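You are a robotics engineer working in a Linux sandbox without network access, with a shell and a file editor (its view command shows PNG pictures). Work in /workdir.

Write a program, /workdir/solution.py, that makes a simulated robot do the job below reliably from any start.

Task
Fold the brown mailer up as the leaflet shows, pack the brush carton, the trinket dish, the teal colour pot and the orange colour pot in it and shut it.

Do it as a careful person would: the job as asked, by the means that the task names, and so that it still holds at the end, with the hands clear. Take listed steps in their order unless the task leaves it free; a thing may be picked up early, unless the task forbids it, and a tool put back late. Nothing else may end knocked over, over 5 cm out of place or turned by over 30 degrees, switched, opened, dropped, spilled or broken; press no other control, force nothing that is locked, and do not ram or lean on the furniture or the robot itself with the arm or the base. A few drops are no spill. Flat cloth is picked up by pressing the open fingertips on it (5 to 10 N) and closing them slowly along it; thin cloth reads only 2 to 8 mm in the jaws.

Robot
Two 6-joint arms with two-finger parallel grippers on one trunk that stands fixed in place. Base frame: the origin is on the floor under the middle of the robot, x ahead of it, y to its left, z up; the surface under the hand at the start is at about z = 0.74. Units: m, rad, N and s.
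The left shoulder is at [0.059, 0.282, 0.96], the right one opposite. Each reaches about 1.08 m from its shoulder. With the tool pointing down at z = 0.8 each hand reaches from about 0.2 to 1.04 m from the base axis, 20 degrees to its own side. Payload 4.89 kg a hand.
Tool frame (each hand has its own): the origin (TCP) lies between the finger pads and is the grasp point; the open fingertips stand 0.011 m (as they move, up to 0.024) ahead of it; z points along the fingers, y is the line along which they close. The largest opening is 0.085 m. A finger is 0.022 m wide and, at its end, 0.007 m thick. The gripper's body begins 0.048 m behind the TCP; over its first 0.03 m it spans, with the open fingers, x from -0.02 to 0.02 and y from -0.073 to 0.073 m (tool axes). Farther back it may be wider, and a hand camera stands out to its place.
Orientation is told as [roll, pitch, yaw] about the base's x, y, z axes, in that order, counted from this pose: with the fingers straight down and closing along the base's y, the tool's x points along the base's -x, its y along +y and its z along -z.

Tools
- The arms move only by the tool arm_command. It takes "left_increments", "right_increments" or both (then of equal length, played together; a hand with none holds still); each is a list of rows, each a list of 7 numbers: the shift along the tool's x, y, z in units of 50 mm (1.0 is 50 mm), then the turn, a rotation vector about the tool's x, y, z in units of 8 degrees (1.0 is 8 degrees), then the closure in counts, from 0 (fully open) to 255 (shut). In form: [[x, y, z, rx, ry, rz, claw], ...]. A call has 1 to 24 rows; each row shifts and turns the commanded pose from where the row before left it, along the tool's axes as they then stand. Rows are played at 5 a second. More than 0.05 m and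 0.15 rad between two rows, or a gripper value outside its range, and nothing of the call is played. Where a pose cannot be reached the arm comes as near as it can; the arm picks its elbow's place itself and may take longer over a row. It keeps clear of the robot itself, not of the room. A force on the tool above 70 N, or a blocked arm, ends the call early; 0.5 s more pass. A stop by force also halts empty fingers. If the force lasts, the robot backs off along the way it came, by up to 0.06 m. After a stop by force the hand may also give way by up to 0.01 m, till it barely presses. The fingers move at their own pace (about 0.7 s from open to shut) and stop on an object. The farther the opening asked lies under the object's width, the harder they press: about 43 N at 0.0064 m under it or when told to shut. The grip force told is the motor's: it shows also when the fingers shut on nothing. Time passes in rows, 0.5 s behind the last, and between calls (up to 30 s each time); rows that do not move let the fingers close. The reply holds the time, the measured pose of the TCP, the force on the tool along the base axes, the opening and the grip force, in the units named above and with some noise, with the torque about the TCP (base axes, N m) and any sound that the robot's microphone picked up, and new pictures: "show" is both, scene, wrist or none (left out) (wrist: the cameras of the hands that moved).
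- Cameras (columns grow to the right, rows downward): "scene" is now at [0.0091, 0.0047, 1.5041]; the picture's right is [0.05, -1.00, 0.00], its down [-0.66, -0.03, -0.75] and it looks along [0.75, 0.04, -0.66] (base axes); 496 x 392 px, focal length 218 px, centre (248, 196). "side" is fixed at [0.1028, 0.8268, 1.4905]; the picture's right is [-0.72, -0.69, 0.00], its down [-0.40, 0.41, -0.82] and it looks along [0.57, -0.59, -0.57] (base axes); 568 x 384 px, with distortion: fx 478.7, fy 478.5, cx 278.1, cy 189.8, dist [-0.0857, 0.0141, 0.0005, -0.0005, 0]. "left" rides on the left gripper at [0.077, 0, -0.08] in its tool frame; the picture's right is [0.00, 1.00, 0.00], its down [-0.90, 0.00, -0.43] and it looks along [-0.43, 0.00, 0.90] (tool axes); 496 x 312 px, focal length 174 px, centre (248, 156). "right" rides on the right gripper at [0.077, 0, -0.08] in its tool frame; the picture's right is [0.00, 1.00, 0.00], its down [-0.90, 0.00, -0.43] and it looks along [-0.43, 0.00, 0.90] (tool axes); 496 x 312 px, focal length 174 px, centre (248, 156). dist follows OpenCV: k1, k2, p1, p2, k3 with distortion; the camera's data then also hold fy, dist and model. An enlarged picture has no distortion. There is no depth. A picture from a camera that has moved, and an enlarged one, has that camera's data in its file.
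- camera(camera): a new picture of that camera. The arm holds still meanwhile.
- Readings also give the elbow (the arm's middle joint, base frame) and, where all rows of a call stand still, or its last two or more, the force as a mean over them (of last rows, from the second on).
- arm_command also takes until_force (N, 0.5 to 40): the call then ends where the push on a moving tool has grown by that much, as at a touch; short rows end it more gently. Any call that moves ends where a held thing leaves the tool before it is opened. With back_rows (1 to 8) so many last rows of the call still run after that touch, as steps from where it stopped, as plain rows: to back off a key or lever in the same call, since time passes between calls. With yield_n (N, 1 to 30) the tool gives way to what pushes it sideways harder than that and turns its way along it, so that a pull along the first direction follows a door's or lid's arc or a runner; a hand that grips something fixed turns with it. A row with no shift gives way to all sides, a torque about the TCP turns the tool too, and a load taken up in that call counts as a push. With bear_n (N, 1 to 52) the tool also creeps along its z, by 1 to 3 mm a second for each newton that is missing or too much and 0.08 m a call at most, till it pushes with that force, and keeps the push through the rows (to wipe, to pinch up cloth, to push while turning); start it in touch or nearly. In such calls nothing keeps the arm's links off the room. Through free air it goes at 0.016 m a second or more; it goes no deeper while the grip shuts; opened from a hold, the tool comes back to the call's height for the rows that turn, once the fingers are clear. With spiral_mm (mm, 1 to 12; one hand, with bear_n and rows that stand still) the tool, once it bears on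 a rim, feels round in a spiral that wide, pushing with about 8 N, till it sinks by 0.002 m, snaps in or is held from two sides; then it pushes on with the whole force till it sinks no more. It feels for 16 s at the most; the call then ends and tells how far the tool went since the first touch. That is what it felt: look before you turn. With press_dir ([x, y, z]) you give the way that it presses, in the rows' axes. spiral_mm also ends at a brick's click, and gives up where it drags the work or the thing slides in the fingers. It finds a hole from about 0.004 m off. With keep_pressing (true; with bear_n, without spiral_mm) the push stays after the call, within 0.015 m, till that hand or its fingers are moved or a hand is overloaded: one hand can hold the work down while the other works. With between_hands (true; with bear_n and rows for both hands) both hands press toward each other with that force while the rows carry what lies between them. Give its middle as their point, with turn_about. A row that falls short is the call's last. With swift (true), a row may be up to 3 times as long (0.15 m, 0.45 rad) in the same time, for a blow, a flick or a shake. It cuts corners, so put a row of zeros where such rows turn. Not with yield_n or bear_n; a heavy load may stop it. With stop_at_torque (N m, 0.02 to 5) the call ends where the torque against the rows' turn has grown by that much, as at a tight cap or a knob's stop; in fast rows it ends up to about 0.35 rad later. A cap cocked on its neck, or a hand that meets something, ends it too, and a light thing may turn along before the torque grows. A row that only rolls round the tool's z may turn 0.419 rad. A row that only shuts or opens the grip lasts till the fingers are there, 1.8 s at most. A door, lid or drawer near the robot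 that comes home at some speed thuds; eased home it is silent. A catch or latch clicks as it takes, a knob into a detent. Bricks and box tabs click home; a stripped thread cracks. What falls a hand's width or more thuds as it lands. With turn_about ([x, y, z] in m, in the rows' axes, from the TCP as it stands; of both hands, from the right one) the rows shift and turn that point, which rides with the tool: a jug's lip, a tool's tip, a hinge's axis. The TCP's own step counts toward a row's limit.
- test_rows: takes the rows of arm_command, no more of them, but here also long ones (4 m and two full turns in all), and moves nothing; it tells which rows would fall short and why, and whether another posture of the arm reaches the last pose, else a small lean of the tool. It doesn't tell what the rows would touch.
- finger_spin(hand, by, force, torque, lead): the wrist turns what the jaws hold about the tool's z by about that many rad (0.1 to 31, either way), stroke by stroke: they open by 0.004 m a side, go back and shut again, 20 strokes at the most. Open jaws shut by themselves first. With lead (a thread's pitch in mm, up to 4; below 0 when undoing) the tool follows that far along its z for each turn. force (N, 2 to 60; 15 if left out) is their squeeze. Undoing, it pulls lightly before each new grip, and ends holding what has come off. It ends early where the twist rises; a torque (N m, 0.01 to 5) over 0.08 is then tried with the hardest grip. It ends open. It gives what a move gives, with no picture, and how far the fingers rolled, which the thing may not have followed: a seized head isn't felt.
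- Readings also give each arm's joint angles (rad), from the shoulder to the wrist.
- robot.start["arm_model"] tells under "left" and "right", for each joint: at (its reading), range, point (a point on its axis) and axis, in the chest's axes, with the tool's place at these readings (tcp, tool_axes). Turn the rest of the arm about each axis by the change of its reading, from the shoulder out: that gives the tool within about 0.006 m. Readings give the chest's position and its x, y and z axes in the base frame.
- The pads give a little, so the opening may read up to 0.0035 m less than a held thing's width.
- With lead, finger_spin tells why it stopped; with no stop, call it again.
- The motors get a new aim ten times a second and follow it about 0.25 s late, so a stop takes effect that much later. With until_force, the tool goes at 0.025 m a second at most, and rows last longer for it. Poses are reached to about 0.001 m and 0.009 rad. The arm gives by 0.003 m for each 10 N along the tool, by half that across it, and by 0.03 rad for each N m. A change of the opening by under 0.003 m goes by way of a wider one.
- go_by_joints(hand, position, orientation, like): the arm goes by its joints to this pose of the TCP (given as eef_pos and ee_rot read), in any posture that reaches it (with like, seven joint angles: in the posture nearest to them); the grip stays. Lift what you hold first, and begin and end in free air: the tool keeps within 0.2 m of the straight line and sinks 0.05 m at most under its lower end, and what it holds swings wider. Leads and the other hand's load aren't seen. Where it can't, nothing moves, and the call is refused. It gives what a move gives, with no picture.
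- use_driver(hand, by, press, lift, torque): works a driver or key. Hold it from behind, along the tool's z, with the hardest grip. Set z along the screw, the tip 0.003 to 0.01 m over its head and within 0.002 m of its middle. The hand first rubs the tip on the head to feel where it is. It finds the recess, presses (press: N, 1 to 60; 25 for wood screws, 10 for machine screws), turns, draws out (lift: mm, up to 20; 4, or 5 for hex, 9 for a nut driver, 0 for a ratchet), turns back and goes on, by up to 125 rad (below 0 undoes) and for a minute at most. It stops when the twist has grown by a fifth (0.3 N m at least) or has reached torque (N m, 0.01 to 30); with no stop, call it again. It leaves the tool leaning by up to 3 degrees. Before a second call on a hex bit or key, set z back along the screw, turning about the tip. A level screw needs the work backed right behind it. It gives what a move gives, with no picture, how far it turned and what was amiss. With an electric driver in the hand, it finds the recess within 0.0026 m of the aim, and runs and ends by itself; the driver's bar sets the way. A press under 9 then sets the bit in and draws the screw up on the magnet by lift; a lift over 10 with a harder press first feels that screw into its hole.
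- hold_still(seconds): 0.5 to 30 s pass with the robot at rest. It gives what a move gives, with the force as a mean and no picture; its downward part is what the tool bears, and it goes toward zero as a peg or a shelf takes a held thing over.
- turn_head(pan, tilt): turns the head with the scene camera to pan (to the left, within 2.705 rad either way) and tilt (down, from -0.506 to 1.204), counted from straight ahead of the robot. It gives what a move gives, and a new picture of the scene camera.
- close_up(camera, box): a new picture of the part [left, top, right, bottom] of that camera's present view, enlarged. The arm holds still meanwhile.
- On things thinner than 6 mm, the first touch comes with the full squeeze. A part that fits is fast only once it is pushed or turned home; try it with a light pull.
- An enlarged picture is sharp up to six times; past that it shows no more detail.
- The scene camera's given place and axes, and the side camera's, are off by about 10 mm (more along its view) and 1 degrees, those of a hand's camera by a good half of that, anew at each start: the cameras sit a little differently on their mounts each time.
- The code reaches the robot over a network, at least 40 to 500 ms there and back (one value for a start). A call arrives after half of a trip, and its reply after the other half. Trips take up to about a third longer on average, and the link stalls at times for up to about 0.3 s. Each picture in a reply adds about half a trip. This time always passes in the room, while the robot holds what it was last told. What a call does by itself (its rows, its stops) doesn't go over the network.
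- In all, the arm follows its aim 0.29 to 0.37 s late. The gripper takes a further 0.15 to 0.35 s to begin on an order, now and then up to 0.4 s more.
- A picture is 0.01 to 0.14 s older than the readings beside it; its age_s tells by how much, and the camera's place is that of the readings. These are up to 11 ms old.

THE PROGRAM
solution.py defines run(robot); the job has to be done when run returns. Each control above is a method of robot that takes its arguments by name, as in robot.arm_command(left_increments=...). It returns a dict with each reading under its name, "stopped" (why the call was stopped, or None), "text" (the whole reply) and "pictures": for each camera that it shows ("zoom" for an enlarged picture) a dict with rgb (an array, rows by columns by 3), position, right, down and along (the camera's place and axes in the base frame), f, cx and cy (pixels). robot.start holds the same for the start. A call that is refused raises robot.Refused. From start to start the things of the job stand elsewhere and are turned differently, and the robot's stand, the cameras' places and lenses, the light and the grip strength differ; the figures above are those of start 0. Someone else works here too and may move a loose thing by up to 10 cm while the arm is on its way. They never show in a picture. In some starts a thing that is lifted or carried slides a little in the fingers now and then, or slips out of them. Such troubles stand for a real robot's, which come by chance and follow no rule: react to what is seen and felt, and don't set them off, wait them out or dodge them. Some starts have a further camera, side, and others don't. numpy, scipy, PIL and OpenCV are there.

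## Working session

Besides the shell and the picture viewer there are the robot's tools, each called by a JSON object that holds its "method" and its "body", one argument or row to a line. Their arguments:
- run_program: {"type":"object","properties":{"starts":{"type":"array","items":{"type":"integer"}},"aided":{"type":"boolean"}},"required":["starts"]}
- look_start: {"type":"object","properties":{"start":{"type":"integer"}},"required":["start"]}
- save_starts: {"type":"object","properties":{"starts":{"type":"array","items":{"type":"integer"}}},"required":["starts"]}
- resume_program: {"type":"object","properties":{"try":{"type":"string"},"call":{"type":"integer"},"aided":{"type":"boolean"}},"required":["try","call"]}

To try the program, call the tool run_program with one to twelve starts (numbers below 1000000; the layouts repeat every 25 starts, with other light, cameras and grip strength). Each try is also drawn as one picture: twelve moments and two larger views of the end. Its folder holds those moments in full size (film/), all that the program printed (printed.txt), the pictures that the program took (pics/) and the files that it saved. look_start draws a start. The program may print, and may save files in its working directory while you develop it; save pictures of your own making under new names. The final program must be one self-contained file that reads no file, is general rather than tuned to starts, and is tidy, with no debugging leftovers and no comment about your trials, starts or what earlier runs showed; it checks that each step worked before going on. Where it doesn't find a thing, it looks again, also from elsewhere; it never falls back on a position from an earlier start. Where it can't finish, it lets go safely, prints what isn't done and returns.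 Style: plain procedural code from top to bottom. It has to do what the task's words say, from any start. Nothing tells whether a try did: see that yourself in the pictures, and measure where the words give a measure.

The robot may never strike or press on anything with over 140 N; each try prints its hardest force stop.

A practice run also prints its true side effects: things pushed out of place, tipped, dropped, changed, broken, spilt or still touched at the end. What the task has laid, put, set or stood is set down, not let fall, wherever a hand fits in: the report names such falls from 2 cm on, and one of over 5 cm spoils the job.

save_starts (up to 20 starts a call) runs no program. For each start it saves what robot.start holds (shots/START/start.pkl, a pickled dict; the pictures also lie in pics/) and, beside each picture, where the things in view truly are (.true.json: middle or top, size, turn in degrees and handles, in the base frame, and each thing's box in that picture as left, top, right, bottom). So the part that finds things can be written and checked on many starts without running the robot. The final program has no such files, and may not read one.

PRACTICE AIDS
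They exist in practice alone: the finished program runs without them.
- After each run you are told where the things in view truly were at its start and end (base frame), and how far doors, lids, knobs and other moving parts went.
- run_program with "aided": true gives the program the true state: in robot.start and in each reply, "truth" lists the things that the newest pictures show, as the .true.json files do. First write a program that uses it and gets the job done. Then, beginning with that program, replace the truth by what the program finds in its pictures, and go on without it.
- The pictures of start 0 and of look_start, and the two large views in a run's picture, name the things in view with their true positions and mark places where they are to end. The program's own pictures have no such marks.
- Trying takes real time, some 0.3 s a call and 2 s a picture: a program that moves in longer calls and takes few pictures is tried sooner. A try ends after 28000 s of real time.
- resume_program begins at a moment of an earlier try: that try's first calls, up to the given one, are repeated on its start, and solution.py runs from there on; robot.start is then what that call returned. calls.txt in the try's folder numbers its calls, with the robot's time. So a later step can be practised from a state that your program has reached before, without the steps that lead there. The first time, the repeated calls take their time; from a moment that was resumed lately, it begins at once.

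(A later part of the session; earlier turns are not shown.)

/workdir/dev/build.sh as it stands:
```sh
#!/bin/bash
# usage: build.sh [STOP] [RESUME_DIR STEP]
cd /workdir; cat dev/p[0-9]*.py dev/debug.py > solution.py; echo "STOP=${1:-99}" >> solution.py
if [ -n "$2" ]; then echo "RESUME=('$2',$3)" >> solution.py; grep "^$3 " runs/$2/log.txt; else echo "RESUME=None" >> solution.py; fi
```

```bash
cd /workdir/dev && wc -l p*.py debug.py build.sh && cat p1.py
```

```text
  259 p1.py
  389 p2.py
  237 p3.py
  214 p4.py
  167 p5.py
   74 debug.py
    4 build.sh
 1344 total
"""Folds a flat mailer into a box, packs four things in it and shuts it.

Lengths are in mm and angles in degrees. A pose is (TCP position, tool axes, jaw opening).
The mailer's own frame has its origin in the middle of the base panel, v pointing to the lid
and u to the side. In a hand's poses u counts toward that hand's own side, and so do azimuths:
0 is outward, 90 toward the lid, -90 toward the front wall, 180 inward.
"""
import re

import cv2
import numpy as np
from scipy import ndimage
from scipy.spatial import cKDTree
from scipy.spatial.transform import Rotation

HANDS = ("left", "right")
SIDE = {"left": 1, "right": -1}
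OTHER = {"left": "right", "right": "left"}
X, Y, Z = np.eye(3)
FINGERS_DOWN = np.diag([-1.0, 1.0, -1.0])
TABLE_Z = 740.0
OPEN = 85.0

state = {}


class Trouble(Exception):
    """A step did not work."""


def expect(condition, complaint):
    if not condition:
        raise Trouble(complaint)


# ---------------------------------------------------------------- geometry

def turn(axis, angle):
    return Rotation.from_rotvec(np.asarray(axis, float) * np.radians(angle)).as_matrix()


def unit(angle):
    return np.array([np.cos(np.radians(angle)), np.sin(np.radians(angle))])


def level(angle):
    return np.append(unit(angle), 0.0)


def bearing(vector):
    return np.degrees(np.arctan2(vector[1], vector[0]))


def wrap(angle, period=360):
    return (angle + period / 2) % period - period / 2


def tip_length(opening):
    """How far the fingertips stand ahead of the TCP."""
    return np.interp(opening, [0, 21, 42, 64, 85], [23.9, 23.5, 21.5, 17.5, 10.8])


def hand_axes(camera, lean=0, toward=0):
    """Fingers down, the hand's camera on the bearing 'camera', the wrist leaning to the bearing 'toward'."""
    return turn(level(toward + 90), lean) @ turn(Z, camera + 180) @ FINGERS_DOWN


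def lean_and_yaw(axes):
    """A hand's orientation as the rotation vector of its lean, with its yaw in the third place."""
    lean = np.cross(Z, -axes[:, 2])
    lean *= np.arctan2(np.linalg.norm(lean), -axes[2, 2]) / (np.linalg.norm(lean) + 1e-12)
    upright = Rotation.from_rotvec(-lean).as_matrix() @ axes
    return np.degrees(lean) + Z * bearing(-upright[:, 0])


def axes_from(angles):
    return Rotation.from_rotvec(np.radians(angles * (1, 1, 0))).as_matrix() @ turn(Z, angles[2]) @ FINGERS_DOWN


def tip_pose(point, axes, opening=0.0, offset=(0, 0, 0)):
    """The pose that has the middle of the fingertips, plus an offset in tool axes, at a point."""
    return point - axes @ (np.asarray(offset, float) + Z * tip_length(opening)), axes, opening


def raised(pose, height):
    return pose[0] + Z * height, pose[1], pose[2]


def backed(pose, length):
    return pose[0] - pose[1][:, 2] * length, pose[1], pose[2]


def opened(pose, opening):
    return pose[0], pose[1], opening


def swung(centre, radius, angle):
    return np.add(centre, radius * unit(angle))


def box_point(u, v, z=0.0):
    x, y, heading = state["box"]
    return np.array([x, y, TABLE_Z + z]) + v * level(heading) + u * level(heading + 90)


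def box_bearing(hand, azimuth):
    return state["box"][2] + SIDE[hand] * (90 - azimuth)


def at(hand, u, v, z, camera=0, lean=0, toward=0, opening=0.0, offset=(0, 0, 0)):
    """A fingertip pose in the mailer's frame, mirrored for the right hand."""
    axes = hand_axes(box_bearing(hand, camera), lean, box_bearing(hand, toward))
    return tip_pose(box_point(SIDE[hand] * u, v, z), axes, opening, offset)


def spare_reach(hand, pose):
    """How much farther the arm could stretch at a pose."""
    wrist = pose[0] - 242 * pose[1][:, 2] - state["shoulders"][hand]
    elbow_axis = level(bearing(wrist) + 90 + SIDE[hand] * np.degrees(np.arcsin(136 / np.hypot(*wrist[:2]))))
    link = np.cross(elbow_axis, pose[1][:, 2])
    return 814 - np.linalg.norm(np.cross(elbow_axis, wrist + 100 * link / np.linalg.norm(link)))


def within_reach(hand, point, camera):
    """The most upright axes with which a hand's fingertips reach a point; it leans toward its shoulder."""
    options = [hand_axes(camera, lean, bearing(state["shoulders"][hand] - point)) for lean in range(46)]
    return next((axes for axes in options if spare_reach(hand, tip_pose(point, axes)) > 12), options[-1])


def tip_extent(axes, direction):
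    """How far the shut fingertips stand out from their middle in a direction."""
    return 11 * abs(direction @ axes[:, 0]) + 7 * abs(direction @ axes[:, 1])


def ready(hand):
    """Beside the box and clear of its flaps, with the camera seeing it from the side."""
    return at(hand, 230, -25, 150, -90, 10, 0)


def viewpoint(target, distance, camera, lean, toward):
    """The pose from which a hand's camera sees a point clear of the fingers."""
    axes = hand_axes(camera, lean, toward)
    sight = axes @ turn(Y, -14) @ Z
    return target - sight * distance - axes @ np.array([77.0, 0, -80]), axes, 0.0


def aside(hand):
    return tip_pose(np.array([500.0, SIDE[hand] * 430.0, TABLE_Z + 230]), FINGERS_DOWN)


# ---------------------------------------------------------------- motion

def note(reply):
    state["reply"] = reply
    state["clicks"] += sum(line.count("click") for line in reply["text"].split("\n") if line.startswith("heard"))
    return reply


def wait(seconds=0.5):
    note(state["robot"].hold_still(seconds=seconds))


def measured(hand):
    reply = state["reply"]
    axes = Rotation.from_euler("xyz", reply[hand + "_ee_rot"]).as_matrix() @ FINGERS_DOWN
    return np.array(reply[hand + "_eef_pos"]) * 1000, axes, reply[hand + "_width"] * 1000


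def jaws(hand):
    return measured(hand)[2]


def force(hand):
    reply = state["reply"]
    return np.array(reply.get(hand + "_mean force", reply[hand + "_wrist_force"]))


def check_aim(hand):
    """After a stop the arm's aim is known only from its readings: each one in free air improves the estimate."""
    state["readings since stop"][hand] += 1
    share = 1 / state["readings since stop"][hand]
    (position, axes, opening), now = aim(hand), measured(hand)
    twist = Rotation.from_matrix(axes.T @ now[1]).as_rotvec()
    state["aim"][hand] = position + share * (now[0] - position), axes @ Rotation.from_rotvec(share * twist).as_matrix(), opening


def rows_along(start, poses):
    rows = []
    for before, after in zip([start] + poses, poses):
        shift = before[1].T @ (after[0] - before[0]) / 50
        twist = Rotation.from_matrix(before[1].T @ after[1]).as_rotvec() / np.radians(8)
        rows.append([float(n) for n in (*shift, *twist, np.clip(255 * (1 - after[2] / OPEN), 0, 255))])
    return rows


def in_steps(ways, step, twist):
    """Cuts the hands' lists of poses into equally many steps, each short enough for a row.

    A hand turns the way that does not take its camera round the far side, where its last joint ends.
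    """
    now = dict(state["aim"])
    steps = {hand: [] for hand in ways}
    for k in range(max(map(len, ways.values()))):
        goal = {hand: way[min(k, len(way) - 1)] for hand, way in ways.items()}
        shift = {hand: goal[hand][0] - now[hand][0] for hand in ways}
        swing = {hand: lean_and_yaw(goal[hand][1]) - lean_and_yaw(now[hand][1]) for hand in ways}
        count = max(max(np.linalg.norm(shift[hand]) / step, (np.hypot(*swing[hand][:2]) + abs(swing[hand][2])) / twist) for hand in ways)
        count = max(1, int(np.ceil(count - 1e-6)))
        for hand in ways:
            steps[hand] += [(now[hand][0] + shift[hand] * part, axes_from(lean_and_yaw(now[hand][1]) + swing[hand] * part), goal[hand][2])
                            for part in np.arange(1, count + 1) / count]
        now = goal
    return steps


def move_both(ways, step=40, twist=8.4):
    """Takes the hands through their lists of poses. A hand that bears on something bears again after a stop."""
    steps = in_steps(ways, step, twist)
    stops = 0
    while any(steps.values()):
        rows = {hand + "_increments": rows_along(state["aim"][hand], poses[:24]) for hand, poses in steps.items()}
        reply = note(state["robot"].arm_command(**rows))
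        if not reply["stopped"] and "out of reach" not in reply["text"]:
            for hand, poses in steps.items():
                state["aim"][hand], steps[hand] = poses[:24][-1], poses[24:]
            continue

        before = dict(state["aim"])
        for hand in HANDS if reply["stopped"] else steps:
            state["aim"][hand] = opened(measured(hand), steps.get(hand, [before[hand]])[0][2])
            state["readings since stop"][hand] = 0
        expect(reply["stopped"], "a pose is out of reach")
        expect("held thing left" in reply["stopped"], reply["stopped"])
        stops += 1
        expect(stops < 5 and not state["carried"], "what the hand held has slipped out")
        row = int(re.search(r"row (\d+)", reply["stopped"]).group(1))
        steps = in_steps({hand: steps.get(hand, [])[row - 1:] or [before[hand]] for hand in HANDS}, step + 1, 8.5)


def move(hand, *poses, step=40, twist=8.4):
    move_both({hand: list(poses)}, step, twist)


def aim(hand):
    return state["aim"][hand]


def set_jaws(hand, opening):
    move(hand, opened(aim(hand), opening))


def rest(*hands):
    move_both({hand: [ready(hand)] for hand in hands})
    for hand in hands:
        check_aim(hand)


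def step_aside():
    move_both({hand: [aside(hand)] for hand in HANDS})
```

```bash
cd /workdir/dev && cat p2.py
```

```text
# ---------------------------------------------------------------- pictures

def as_view(picture, camera):
    """A picture with its camera's data, its colours scaled so that the bare table top is white."""
    view = {"camera": camera, "rgb": picture["rgb"].astype(np.float32) + 1, "position": np.array(picture["position"]) * 1000,
            "axes": np.stack([picture["right"], picture["down"], picture["along"]], axis=1),
            "f": picture["f"], "centre": np.array([picture["cx"], picture["cy"]])}
    view["rgb"] /= table_colour(view)
    return view


def table_colour(view):
    pixels = project(view, plane((660, -400), (1060, 400), 8, 0))
    bare = colours_at({"rgb": view["rgb"] * (1 - cover(view, panel_outlines(state["box"], state["folds"])))[..., None]}, pixels)
    bare = bare[bare[..., 2] > 0.5 * np.percentile(view["rgb"][..., 2], 99)]
    if len(bare) < 20:
        bare = view["rgb"].reshape(-1, 3)
    return np.median(bare[bare[:, 2] >= np.percentile(bare[:, 2], 60)], axis=0)


def look(camera):
    """A new picture. A hand's camera is placed by the arm's readings, which are finer than the picture's own data."""
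    view = as_view(state["robot"].camera(camera=camera)["pictures"][camera], camera)
    if camera in HANDS:
        position, axes, _ = measured(camera)
        offset, tilt = state["seats"].setdefault(camera, (axes.T @ (view["position"] - position), axes.T @ view["axes"]))
        view.update(position=position + axes @ offset, axes=axes @ tilt)
    return view


def look_closely(low, high):
    """An enlarged picture from the head of the space between two corners."""
    corners = np.array([[x, y, z] for x in (low[0], high[0]) for y in (low[1], high[1]) for z in (low[2], high[2])])
    whole = state["head view"]
    pixels = np.clip(project(whole, corners), 0, whole["rgb"].shape[1::-1])
    box = [int(n) for n in (*pixels.min(axis=0), *pixels.max(axis=0))]
    return as_view(state["robot"].close_up(camera="scene", box=box)["pictures"]["zoom"], "scene")


def camera_pose(view):
    """Where the camera is, with the error of its mount taken out."""
    mount = state["mounts"][view["camera"]]
    return view["position"] + view["axes"] @ mount[:3], view["axes"] @ Rotation.from_rotvec(np.radians(mount[3:])).as_matrix()


def project(view, points):
    position, axes = camera_pose(view)
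    local = (points - position) @ axes
    return view["centre"] + view["f"] * local[..., :2] / np.maximum(local[..., 2:], 1)


def cast(view, points, height):
    """Where points appear, seen from a camera, on the level plane at a height."""
    position = camera_pose(view)[0]
    return (position + (points - position) * (TABLE_Z + height - position[2]) / (points[..., 2:] - position[2]))[..., :2]


def colours_at(view, pixels):
    """Black outside the picture."""
    return cv2.remap(view["rgb"], (pixels - 0.5).astype(np.float32), None, cv2.INTER_LINEAR)


def plane(low, high, pitch, height):
    xs, ys = np.arange(low[0], high[0], pitch), np.arange(low[1], high[1], pitch)
    return np.stack(np.meshgrid(xs, ys, [TABLE_Z + height], indexing="ij"), axis=-1)[:, :, 0]


def from_above(views, points):
    """The colours at a grid of points, each from the picture that has it nearest to its middle."""
    image, best = np.zeros(points.shape, np.float32), np.zeros(points.shape[:2])
    for view in views:
        pixels = project(view, points)
        margin = np.minimum(pixels, view["rgb"].shape[1::-1] - pixels).min(axis=-1) - 1
        better = margin > best
        image[better], best[better] = colours_at(view, pixels)[better], margin[better]
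    return image


def tones(rgb):
    """Brightness, warmth (red over blue) and greenness (green over the other two)."""
    red, green, blue = np.moveaxis(np.log(rgb + 0.02), -1, 0)
    return rgb.mean(axis=-1), red - blue, green - (red + blue) / 2


def is_card(rgb):
    bright, warm, green = tones(rgb)
    return (bright > 0.15) & (warm > 0.25) & (warm < 1.8) & (abs(green - np.interp(warm, [0.5, 1.8], [0.06, 0.49])) < 0.12)


def is_table(rgb):
    bright, warm, green = tones(rgb)
    return (bright > 0.35) & (abs(warm) < 0.2) & (abs(green) < 0.07)


# ---------------------------------------------------------------- the mailer's shape

def rectangle(u0, u1, v0, v1):
    return [(u0, v0), (u1, v0), (u1, v1), (u0, v1)]


def arc(centre, radius, first, last):
    return [tuple(centre + radius * unit(angle)) for angle in np.linspace(first, last, 6)]


def cut_pattern():
    """Each panel of the flat blank: the panel it hangs on, a point and the axis of that crease, its outline."""
    panels = {
        "base": (None, (0, 0), X, rectangle(-90.8, 90.8, -56, 56)),
        "front wall": ("base", (0, -56), -X, rectangle(-88.3, 88.3, -109.8, -56)),
        "back wall": ("base", (0, 56), X, rectangle(-88.3, 88.3, 56, 110.4)),
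        "lid": ("back wall", (0, 110.4), X, rectangle(-82.2, 82.2, 110.4, 219.8)),
        "tuck flap": ("lid", (0, 219.8), X, [(-78, 219.8), (78, 219.8)] + arc((60, 249), 18, 0, 90) + arc((-60, 249), 18, 90, 180))}
    ear = np.array([(88.3, 57.3), (136, 57.3), (140.8, 62), (140.8, 92.5), (116, 106.3), (88.3, 108.3)])
    wing = [(82.2, 112), (91, 114), (98.5, 118), (106.5, 125), (118.4, 140), (128.5, 158), (128.5, 198.5), (82.2, 214.5)]
    inner = [(149.4, 53.8), (201.8, 50.2), (201.8, 40), (203.5, 40), (203.5, 20), (201.8, 20)]
    for hand in HANDS:
        for name, parent, crease, outline in (
                ("front ear", "front wall", 88.3, ear * (1, -1)),
                ("back ear", "back wall", 88.3, ear),
                ("wing", "lid", 82.2, wing),
                ("outer wall", "base", 90.8, rectangle(90.8, 144.9, -56.8, 56.8)),
                ("wall top", hand + " outer wall", 144.9, rectangle(144.9, 149.4, -55, 55)),
                ("inner wall", hand + " wall top", 149.4, inner + [(u, -v) for u, v in inner[::-1]])):
            panels[f"{hand} {name}"] = parent, (SIDE[hand] * crease, 0), -SIDE[hand] * Y, np.array(outline) * (SIDE[hand], 1)
    return panels


def edge_marks(outline):
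    """Points along an outline, each with the direction of its edge and the way out of the panel."""
    marks = []
    for start, end in zip(outline, np.roll(outline, -1, axis=0)):
        length = np.linalg.norm(end - start)
        along = (end - start) / length
        out = np.array([along[1], -along[0]])
        out *= np.sign(out @ (start - outline.mean(axis=0)))
        count = int(length / 5)
        marks += [(start + along * length * (k + 1) / (count + 1), along, out) for k in range(count)]
    return np.array(marks).reshape(-1, 3, 2)


PANELS = cut_pattern()
MARKS = {name: edge_marks(np.array(panel[3], float)) for name, panel in PANELS.items()}


def panel_frames(box, folds):
    """For each panel the origin and the two axes that carry the flat pattern's (u, v) to the card's middle layer."""
    frames = {None: (np.zeros(3), np.eye(3))}
    for name, (parent, point, axis, _) in PANELS.items():
        origin, axes = frames[parent]
        hinge, fold = np.append(point, 0), turn(axis, folds.get(name, 0))
        frames[name] = origin + axes @ (hinge - fold @ hinge), axes @ fold
    place = np.stack([level(box[2] + 90), level(box[2]), Z])
    middle = np.array([box[0], box[1], TABLE_Z + 1])
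    return {name: (middle + frames[name][0] @ place, frames[name][1].T[:2] @ place) for name in PANELS}


def panel_outlines(box, folds):
    return [origin + np.array(PANELS[name][3]) @ axes for name, (origin, axes) in panel_frames(box, folds).items()]


def mark_places(box, folds):
    frames = panel_frames(box, folds)
    marks = np.concatenate([MARKS[name] @ axes + np.outer([1, 0, 0], origin) for name, (origin, axes) in frames.items()])
    return marks[:, 0], marks[:, 1], marks[:, 2]


def cover(view, outlines):
    """The pixels of a picture that some panels fill."""
    covered = np.zeros(view["rgb"].shape[:2], np.uint8)
    for outline in outlines:
        cv2.fillPoly(covered, [np.int32(np.clip(project(view, outline) - 0.5, -1e4, 1e4) * 16)], 1, shift=4)
    return covered


def match_edges(view, reach):
    """Finds, up to 'reach' mm from where the model has them, the edges of the card against the table.

    Gives the marks that were found, where they lie in the picture, the edges' normals there and how many were not hidden.
    """
    points, along, out = mark_places(state["box"], state["folds"])
    sight = points - camera_pose(view)[0]
    across = np.cross(along, sight)
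    across /= np.linalg.norm(across, axis=1, keepdims=True)
    across *= np.sign((across * out).sum(axis=1, keepdims=True))
    half_thickness = abs((across * np.cross(along, out)).sum(axis=1))
    pixels = project(view, points)
    normals = (project(view, points + along) - pixels)[:, ::-1] * (1, -1)
    normals /= np.linalg.norm(normals, axis=1, keepdims=True) + 1e-9
    scale = ((project(view, points + across) - pixels) * normals).sum(axis=1)
    normals *= np.sign(scale)[:, None]
    scale = abs(scale)

    size = np.array(view["rgb"].shape[1::-1])
    covered = cover(view, panel_outlines(state["box"], state["folds"]))
    sought = ((pixels > 6) & (pixels < size - 6)).all(axis=1) & (cast(view, points, 0)[:, 0] > state["edge"])
    for distance in (2.5, 4.5, 7):
        probes = np.clip(pixels + distance * normals, 0, size - 1).astype(int)
        sought &= covered[probes[:, 1], probes[:, 0]] == 0
    marks = np.flatnonzero(sought)
    if len(marks) == 0:
        return marks, pixels[marks], normals[marks], 0

    pixels, normals, scale, half_thickness = pixels[marks], normals[marks], scale[marks], half_thickness[marks]
    span = np.ceil(min(reach * scale.max(), 60)) + 5
    offsets = np.arange(-span, span + 0.1, 0.5)
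    lines = (pixels + (half_thickness * scale)[:, None] * normals)[:, None] + offsets[:, None] * normals[:, None]
    rgb = sum(colours_at(view, lines + aside * normals[:, None, ::-1] * (1, -1)) for aside in (-1, 0, 1)) / 3
    paleness = rgb[..., 2] - 0.35 * (rgb[..., 0] + rgb[..., 1])
    rise = ndimage.gaussian_filter1d(paleness, 2, axis=1, order=1)
    likely = np.roll(is_card(rgb), 7, axis=1) & np.roll(is_table(rgb), -7, axis=1) & (rise > 0.008)
    likely &= (rise >= np.roll(rise, 1, axis=1)) & (rise >= np.roll(rise, -1, axis=1))
    likely &= abs(offsets) <= np.minimum(reach * scale + 1, span - 4)[:, None]
    peak = np.where(likely, rise / (1 + (offsets / span) ** 2 * 4), 0).argmax(axis=1)
    found = np.flatnonzero(likely.any(axis=1))
    before, top, after = (rise[found, peak[found] + k] for k in (-1, 0, 1))
    shift = offsets[peak[found]] + 0.25 * (before - after) / (before - 2 * top + after - 1e-9)
    beside = rgb[:, len(offsets) // 2 + np.array([-7, 7])]
    in_sight = (is_card(beside) | is_table(beside)).all(axis=1) | likely.any(axis=1)
    return marks[found], pixels[found] + shift[:, None] * normals[found], normals[found], in_sight.sum()


def fit_mailer(views, loose=(), reaches=(12, 6, 3, 2), calibrate=()):
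    """Fits the mailer's place, the angles of its loose panels and the named cameras' mounts to the pictures.

    Gives the share of the expected edge that was found where the fitted model has it.
    """
    def adopt(numbers):
        state["box"] = numbers[:3]
        state["folds"].update(zip(loose, numbers[3:]))
        state["mounts"].update(zip(calibrate, numbers[3 + len(loose):].reshape(-1, 6)))

    def edge_errors():
        points = mark_places(state["box"], state["folds"])[0]
        return np.concatenate([((project(view, points[marks]) - pixels) * normals).sum(axis=1)
                               for view, (marks, pixels, normals, _) in zip(views, matches)])

    def misfit(numbers):
        adopt(numbers)
        return np.concatenate([edge_errors() * weights, (numbers - expected) / spread])

    known = [*state["box"], *(state["folds"].get(name, 0) for name in loose)]
    numbers = np.concatenate([known, *(state["mounts"][camera] for camera in calibrate)])
    expected = np.concatenate([known, np.zeros(6 * len(calibrate))])
    spread = np.array([20, 20, 8] + [10] * len(loose) + [5, 5, 7, 0.6, 0.6, 0.6] * len(calibrate))
    for reach in reaches:
        matches = [match_edges(view, reach) for view in views]
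        for _ in range(3):
            weights = 1 / np.sqrt(1 + (edge_errors() / (reach / 4)) ** 2)
            errors = misfit(numbers)
            slopes = np.stack([misfit(numbers + nudge) - errors for nudge in np.diag(spread) * 1e-3], axis=1) * 1e3
            numbers = numbers - spread * np.linalg.lstsq(slopes, errors, rcond=None)[0]
            adopt(numbers)
    return (abs(edge_errors()) < 1.5).sum() / max(60, sum(match[3] for match in matches))


def swing_panels(views, names):
    """Sets each named panel to the angle at which the model covers most card and least table, the nearest where that is unclear."""
    top = [np.array([(x, y, TABLE_Z) for x, y in rectangle(state["edge"] + 3, 1060, -450, 450)])]
    evidence = [is_card(view["rgb"]) * cover(view, top).astype(np.float32) - is_table(view["rgb"]) for view in views]
    for name in names:
        angles = np.arange(-30, 150, 6)
        scores = -3.0 * abs(angles - state["folds"][name])
        for k, angle in enumerate(angles):
            outlines = panel_outlines(state["box"], {**state["folds"], name: angle})
            scores[k] += sum((cover(view, outlines) * card).sum() for view, card in zip(views, evidence))
        state["folds"][name] = angles[scores.argmax()]


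def spot_mailer(views, headings):
    """Takes the mailer's rough place from the patch of card colour on the table. Gives how well that fits (0 to 1)."""
    points = plane((100, -850), (1550, 850), 5, 1)
    card = np.float32(is_card(from_above(views, points)) - 0.5) * (points[..., 0] > state["edge"])
    best, last = -np.inf, state["box"][:2]
    for heading in headings:
        shape = np.zeros((161, 161), np.float32)
        for outline in panel_outlines((*last, heading), state["folds"]):
            cv2.fillPoly(shape, [np.int32(((cast(views[0], outline, 1) - last)[:, ::-1] / 5 + 80) * 16)], 1, shift=4)
        _, score, _, (column, row) = cv2.minMaxLoc(cv2.matchTemplate(card, shape, cv2.TM_CCORR) / shape.sum())
        if score > best:
            best, state["box"] = score, np.append(points[row + 80, column + 80, :2], heading)
    return best + 0.5


# ---------------------------------------------------------------- the things on the table

RED, BLUE = 0, 2
ITEMS = {
    "teal pot": {"size": (37, 37, 21), "hues": (168, 205), "saturation": 0.3, "rim": (16.2, 21, RED)},
    "orange pot": {"size": (37, 37, 21), "hues": (12, 33), "saturation": 0.56, "rim": (16.2, 21, BLUE)},
    "brush carton": {"size": (95, 28, 18), "hues": (65, 168), "saturation": 0.16},
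    "trinket dish": {"size": (58, 58, 20), "rim": (26.3, 18, RED)}}


def footprint(name, place):
    """Points round an item's outline on the table. A place is (x, y, bearing of the item's length)."""
    length, width, _ = ITEMS[name]["size"]
    if length == width:
        outline = np.array([unit(angle) for angle in range(0, 360, 20)])
    else:
        outline = np.array([(along, across) for along in np.linspace(-1, 1, 9) for across in (-1, 1)])
    return place[:2] + outline * (length / 2, width / 2) @ np.array([unit(place[2]), unit(place[2] + 90)])


def silhouette(name, place, view, height):
    """The outline that an item has in a picture, cast on the level plane at a height."""
    outline = footprint(name, place)
    corners = np.concatenate([np.c_[outline, np.full(len(outline), TABLE_Z + z)] for z in (0, ITEMS[name]["size"][2])])
    return cv2.convexHull(np.float32(cast(view, corners, height)))


def patch_measures(hull):
    """The middle, the long direction and the two sides of a convex outline."""
    moments = cv2.moments(hull)
    _, sides, angle = cv2.minAreaRect(hull)
    return np.array([moments["m10"] / moments["m00"], moments["m01"] / moments["m00"], angle + 90 * (sides[1] > sides[0])]), np.sort(sides)


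def colour_patches(name, views, low, high, tolerance):
    """The places of the patches that have an item's colour and about its size, the best first."""
    item = ITEMS[name]
    height = item["size"][2] / 2
    points = plane(low, high, 1, height)
    hue, saturation, value = cv2.split(cv2.cvtColor(from_above(views, points), cv2.COLOR_RGB2HSV))
    mask = (hue > item["hues"][0]) & (hue < item["hues"][1]) & (saturation > item["saturation"]) & (value > 0.07)
    mask = cv2.morphologyEx(np.uint8(mask), cv2.MORPH_CLOSE, np.ones((5, 5), np.uint8))
    mask = cv2.morphologyEx(mask, cv2.MORPH_OPEN, np.ones((3, 3), np.uint8))
    found = []
    for contour in cv2.findContours(mask, cv2.RETR_EXTERNAL, cv2.CHAIN_APPROX_SIMPLE)[0]:
        hull = cv2.convexHull(np.float32(contour[..., ::-1] + points[0, 0, :2]))
        if cv2.contourArea(hull) > 200:
            place, sides = patch_measures(hull)
            seen_at, expected = patch_measures(silhouette(name, place, views[0], height))
            place[:2] -= seen_at[:2] - place[:2]
            found.append((abs(sides + 1 - expected).max(), place))
    return [place for misfit, place in sorted(found, key=lambda patch: patch[0]) if misfit < tolerance]


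def bright_ring(rim, views, low, high, pitch, contrast):
    """The middle of the clearest thin bright ring with a rim's radius and height, and how much of it shows (0 to 1)."""
    radius, height, channel = rim
    points = plane(np.subtract(low, radius + 5), np.add(high, radius + 5), pitch, height)
    image = cv2.GaussianBlur(np.log(from_above(views, points)[..., channel] + 0.1), None, 0.7 / pitch)
    votes = np.zeros_like(image)
    for angle in range(0, 360, 12):
        inner, ring, outer = (cv2.warpAffine(image, np.c_[np.eye(2), -unit(angle)[::-1] * (radius + step) / pitch], image.shape[::-1])
                              for step in (-3.5, 0, 3.5))
        votes += np.tanh((2 * ring - inner - outer - abs(inner - outer) / 3) / contrast) / 30
    border = int((radius + 5) / pitch)
    _, score, _, (column, row) = cv2.minMaxLoc(votes[border:-border, border:-border])
    return points[row + border, column + border, :2], score


def spot_item(name, views, low, high):
    """An item's place between two corners, or None."""
    item = ITEMS[name]
    if "rim" not in item:
        return next(iter(colour_patches(name, views, low, high, 12)), None)
    areas = [(low, high)]
    if "hues" in item:
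        areas = [(place[:2] - 16, place[:2] + 16) for place in colour_patches(name, views, low, high, 28)]
    middle, score = max((bright_ring(item["rim"], views, *area, 1, 0.12) for area in areas), key=lambda ring: ring[1], default=(0, 0))
    if score < (0.5 if "hues" in item else 0.68):
        return None
    return np.append(bright_ring(item["rim"], views, middle - 3, middle + 3, 0.25, 0.6)[0], 0)


def table_edge(views):
    """The x of the table's near edge."""
    points = plane((450, -350), (800, 350), 2, 0)
    bright = np.percentile(from_above(views, points)[..., 2], 75, axis=1)
    return points[np.argmax(bright > 0.8 * bright.max()), 0, 0]


def clutter(views):
    """Points on the table that are taken by other things than the mailer and its items."""
    points = plane((state["edge"] + 10, -600), (1140, 600), 3, 0)
    taken = np.ones(points.shape[:2], bool)
    for view in views:
        rgb = from_above([view], points)
        bright = np.log(rgb.mean(axis=-1) + 0.02)
        taken &= ~is_table(rgb) | (ndimage.maximum_filter(bright, 3) - ndimage.minimum_filter(bright, 3) > 0.17)
    known = np.zeros(taken.shape, np.uint8)
    outlines = [cast(views[0], outline, 0) for outline in panel_outlines(state["box"], state["folds"])]
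    for outline in outlines + [silhouette(name, place, views[0], 0)[:, 0] for name, place in state["items"].items()]:
        cv2.fillPoly(known, [np.int32((outline - points[0, 0, :2])[:, ::-1] / 3 + 0.5)], 1)
    taken &= ~ndimage.binary_dilation(known, iterations=4)
    return points[ndimage.binary_opening(taken, np.ones((3, 3)))][:, :2]
```

```bash
cd /workdir/dev && cat p3.py
```

```text
# ---------------------------------------------------------------- keeping track

def table_views():
    return [look_closely((540, y - 200, TABLE_Z), (1120, y + 200, TABLE_Z)) for y in (330, 0, -330)]


def mailer_views():
    corners = np.concatenate(panel_outlines(state["box"], state["folds"]))
    return [look_closely(corners.min(axis=0) - (25, 25, 0), corners.max(axis=0) + 25)] + [look(hand) for hand in HANDS]


def observe(expected=None):
    """Brings the model of the mailer up to date, measuring the panels whose expected angles are given. Gives how far it has moved."""
    loose = list(expected or {})
    state["folds"].update(expected or {})
    last = state["box"]
    for search in (False, True):
        if search:
            spot_mailer(table_views(), last[2] + np.arange(-60, 61, 4))
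        views = mailer_views()
        if loose:
            fit_mailer(views, loose, (12, 6))
            swing_panels(views, loose)
        if fit_mailer(views, loose) > 0.3:
            return np.linalg.norm((state["box"] - last) * (1, 1, 2))
    state["box"] = last
    raise Trouble("the mailer cannot be made out")


def calibrate():
    """Finds the blank and, from its outline as seen from many sides, how the three cameras sit on their mounts."""
    step_aside()
    views = table_views()
    state["edge"] = table_edge(views)
    expect(spot_mailer(views, range(-180, 180, 5)) > 0.75, "no flat mailer is in sight")
    fit_mailer(views, reaches=(20, 12, 6))
    for hand in HANDS:
        side = SIDE[hand]
        for distance, camera, lean, toward in ((380, 180, 15, 180), (240, 180 + side * 55, 35, side * 110),
                                               (330, side * 90, 20, side * 130), (300, side * 35, 35, side * 160)):
            move(hand, viewpoint(box_point(0, 60), distance, camera, lean, toward))
            wait()
            views.append(look(hand))
        move(hand, aside(hand))
    share = fit_mailer(views, reaches=(30, 20, 12, 6, 3, 2), calibrate=("scene",) + HANDS)
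    expect(share > 0.5 and observe() < 5, "the pictures of the blank do not agree")
    state["edge"] = table_edge(views[:3])


def survey(names):
    """Finds the named items from the head or, failing that, with a hand's camera."""
    step_aside()
    views = table_views()
    low, high = (state["edge"], -560), (1090, 560)
    for name in names:
        place = spot_item(name, views, low, high)
        for hand, y in (("left", 330), ("right", -330), ("left", 0)):
            if place is None:
                move(hand, viewpoint(np.array([830, y, TABLE_Z]), 380, 180, 25, 180))
                wait()
                place = spot_item(name, [look(hand)], low, high)
                move(hand, aside(hand))
        expect(place is not None, f"the {name} is not in sight")
        state["items"][name] = place
    return views


# ---------------------------------------------------------------- picking and placing

def obstacles(name):
    others = [footprint(other, place) for other, place in state["items"].items() if other != name]
    return cKDTree(np.concatenate([state["clutter"]] + others))


def finger_room(name, place, camera, others):
    """How far the open fingers stay from other things when they stand on either side of an item."""
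    across = ITEMS[name]["size"][1] / 2 + 14
    corners = [place[:2] + along * unit(camera) + side * across * unit(camera + 90) for along in (-11, 0, 11) for side in (-1, 1)]
    return others.query(corners)[0].min() - 4


def grip_pose(name, point, axes, up=Z):
    """The pose that holds an item which has the middle of its underside at a point."""
    return tip_pose(point + up * PACKING[name]["grip"], axes, ITEMS[name]["size"][1])


def choose_grip(name, place, for_packing):
    """The best pose to pick an item up in, or None. For packing the hand must lean as it will need to in the box."""
    hand, pitch = PACKING[name]["hand"], PACKING[name]["pitch"]
    point, others = np.append(place[:2], TABLE_Z), obstacles(name)
    length, width, _ = ITEMS[name]["size"]
    options = []
    for camera in np.arange(60, 301, 15) if length == width else (place[2] + np.array([0, 180])) % 360:
        axes = hand_axes(camera, pitch, camera) if for_packing else within_reach(hand, point + Z * 125, camera)
        pose, room = grip_pose(name, point, axes), finger_room(name, place, camera, others)
        if 35 < camera < 325 and room > 3 and spare_reach(hand, raised(pose, 110)) > 6:
            options.append((min(room, 15) - 60 * abs(axes[2, 1]) - abs(camera - 180) / 30, pose))
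    return max(options, key=lambda option: option[0], default=(0, None))[1]


def pick(name, for_packing):
    """Picks an item up, after a close look from just above it. Gives the pose in which it was gripped."""
    hand, width = PACKING[name]["hand"], ITEMS[name]["size"][1]
    for glance in range(4):
        last = state["items"][name]
        grip = choose_grip(name, last, for_packing)
        expect(grip is not None, f"the {name} cannot be gripped where it is")
        over = opened(raised(grip, 50), width + 20)
        move(hand, *[raised(over, 60)] * (glance == 0), over)
        place = spot_item(name, [look(hand)], last[:2] - 110, last[:2] + 110)
        expect(place is not None, f"the {name} is not where it was")
        state["items"][name] = place
        if np.linalg.norm(place[:2] - last[:2]) < 5 and abs(wrap(place[2] - last[2], 180)) < 6:
            break
    else:
        raise Trouble(f"the {name} does not lie still")

    grip = grip_pose(name, np.append(place[:2], TABLE_Z), turn(Z, wrap(place[2] - last[2], 180)) @ grip[1])
    move(hand, opened(raised(grip, 22), width + 20), opened(grip, width + 20), step=12)
    set_jaws(hand, width - 8)
    expect(abs(jaws(hand) - width) < 4.5, f"the fingers have missed the {name}")
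    state["carried"] = name
    return aim(hand)


def put_down(name, pose):
    hand, width = PACKING[name]["hand"], ITEMS[name]["size"][1]
    move(hand, opened(raised(pose, 12), width - 8), step=20)
    move(hand, opened(pose, width - 8), step=4)
    expect(jaws(hand) > width - 6, f"the {name} has slipped out")
    state["carried"] = None
    set_jaws(hand, jaws(hand) + 9)
    move(hand, raised(aim(hand), 25), step=15)


# ---------------------------------------------------------------- making room

def choose_home():
    """The box is folded at the table's near edge, its lid away from the robot, as far from other things as need be."""
    x = state["edge"] + 62
    beside = state["clutter"][state["clutter"][:, 0] < x + 290, 1]
    y = max(range(-40, 41, 10), key=lambda y: abs(beside - y).min(initial=380) - abs(y) / 2)
    state["home"] = np.array([x, y, 0.0])


def course():
    """The places that the blank passes on its way home: straight to where there is room to turn, then round."""
    x, y, _ = state["home"]
    heading = wrap(state["box"][2])
    turning = [(x + np.interp(abs(angle), [0, 45], [50, 88]), y, angle) for angle in np.linspace(heading, 0, 2 + int(abs(heading) / 4))]
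    middles = np.concatenate([np.linspace((*box_point(0, 50)[:2], heading), turning[0], 8), turning[1:]])
    return [np.append(middle[:2] - 50 * unit(middle[2]), middle[2]) for middle in middles]


def needed_ground():
    """Points that the blank sweeps over on its way home, or that the hands need for folding it there."""
    x, y, _ = state["home"]
    swept = [mark_places(box, {})[0][:, :2] for box in course()]
    worked = [plane((x - 70, y - side), (x + depth, y + side + 1), 10, 0)[..., :2].reshape(-1, 2) for side, depth in ((250, 31), (200, 171))]
    return cKDTree(np.concatenate(swept + worked))


def parking_place(name, ground, margin):
    """The nearest free place from which an item can be packed later."""
    here, others = state["items"][name], obstacles(name)
    xs = np.arange(state["edge"] + ITEMS[name]["size"][0] / 2 + 20, 980, 10)
    places = [np.array([x, SIDE[PACKING[name]["hand"]] * y, 0]) for x in xs for y in range(180, 480, 10)]
    for place in sorted(places, key=lambda place: np.linalg.norm(place[:2] - here[:2])):
        outline = footprint(name, place)
        if (ground.query(outline)[0].min() > margin and others.query(outline)[0].min() > margin
                and finger_room(name, place, 180, others) > 8 and choose_grip(name, place + (12, 0, 0), True) is not None):
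            return place
    return None


def park(name, ground):
    """Moves an item out of the way, low over the table."""
    hand = PACKING[name]["hand"]
    place = next((place for margin in (32, 24) if (place := parking_place(name, ground, margin)) is not None), None)
    expect(place is not None, f"there is no free place for the {name}")
    grip = pick(name, False)
    down = grip_pose(name, np.append(place[:2], TABLE_Z + 1), turn(Z, -lean_and_yaw(grip[1])[2]) @ grip[1])
    move(hand, raised(grip, 35), opened(raised(down, 35), grip[2]), step=20)
    put_down(name, down)
    state["items"][name] = place
    move(hand, raised(aim(hand), 90))


def make_room():
    """Parks the items that are in the way or too far off to be packed from where they lie."""
    for _ in range(4):
        state["clutter"] = clutter(survey(ITEMS))
        observe()
        choose_home()
        ground = needed_ground()
        awkward = [name for name, place in state["items"].items()
                   if ground.query(footprint(name, place))[0].min() < 16 or choose_grip(name, place, True) is None]
        if not awkward:
            return
        for name in awkward:
            if choose_grip(name, state["items"][name], False) is not None:
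                move(OTHER[PACKING[name]["hand"]], aside(OTHER[PACKING[name]["hand"]]))
                park(name, ground)
    raise Trouble("the table cannot be cleared")


def on_blank(hand, box, midway, height):
    """A fingertip on the blank, to the hand's side of its middle when the blank's heading is 'midway'."""
    point = np.append(box[:2] + 50 * unit(box[2]) + 88 * unit(box[2] - midway + SIDE[hand] * 90), TABLE_Z + height)
    axes = hand_axes(180, 20, SIDE[hand] * 120)
    return tip_pose(point + Z * tip_extent(axes, Z), axes)


def bring_home():
    """Slides and turns the flat blank under two pressing fingertips. It lags behind them, so this takes several strokes."""
    def slide(boxes, height, step=40):
        move_both({hand: [on_blank(hand, box, midway, height) for box in boxes] for hand in HANDS}, step)

    midway = state["box"][2]
    slide([state["box"]], 90)
    for _ in range(12):
        observe()
        error = state["box"] - state["home"]
        if abs(error[0]) < 10 and abs(error[1]) < 20 and abs(wrap(error[2])) < 6:
            return
        boxes = [box for box in course() if abs(wrap(box[2] - state["box"][2])) < 75]
        midway = (boxes[0][2] + boxes[-1][2]) / 2
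        slide(boxes[:1], 60)
        slide(boxes[:1], 10, step=25)
        slide(boxes[:1], DEPTHS.pop(0), step=4)
        slide(boxes, DEPTHS.pop(0), step=DEPTHS.pop(0)); log("   plan", boxes[0], boxes[-1], len(boxes))
        slide(boxes[-1:], 80)
        state["box"] = boxes[0] + 0.8 * (boxes[-1] - boxes[0])
    raise Trouble("the blank does not follow the fingers")
DEPTHS=[0,0,40, -3,-3,40]+[0,0,40]*10
```

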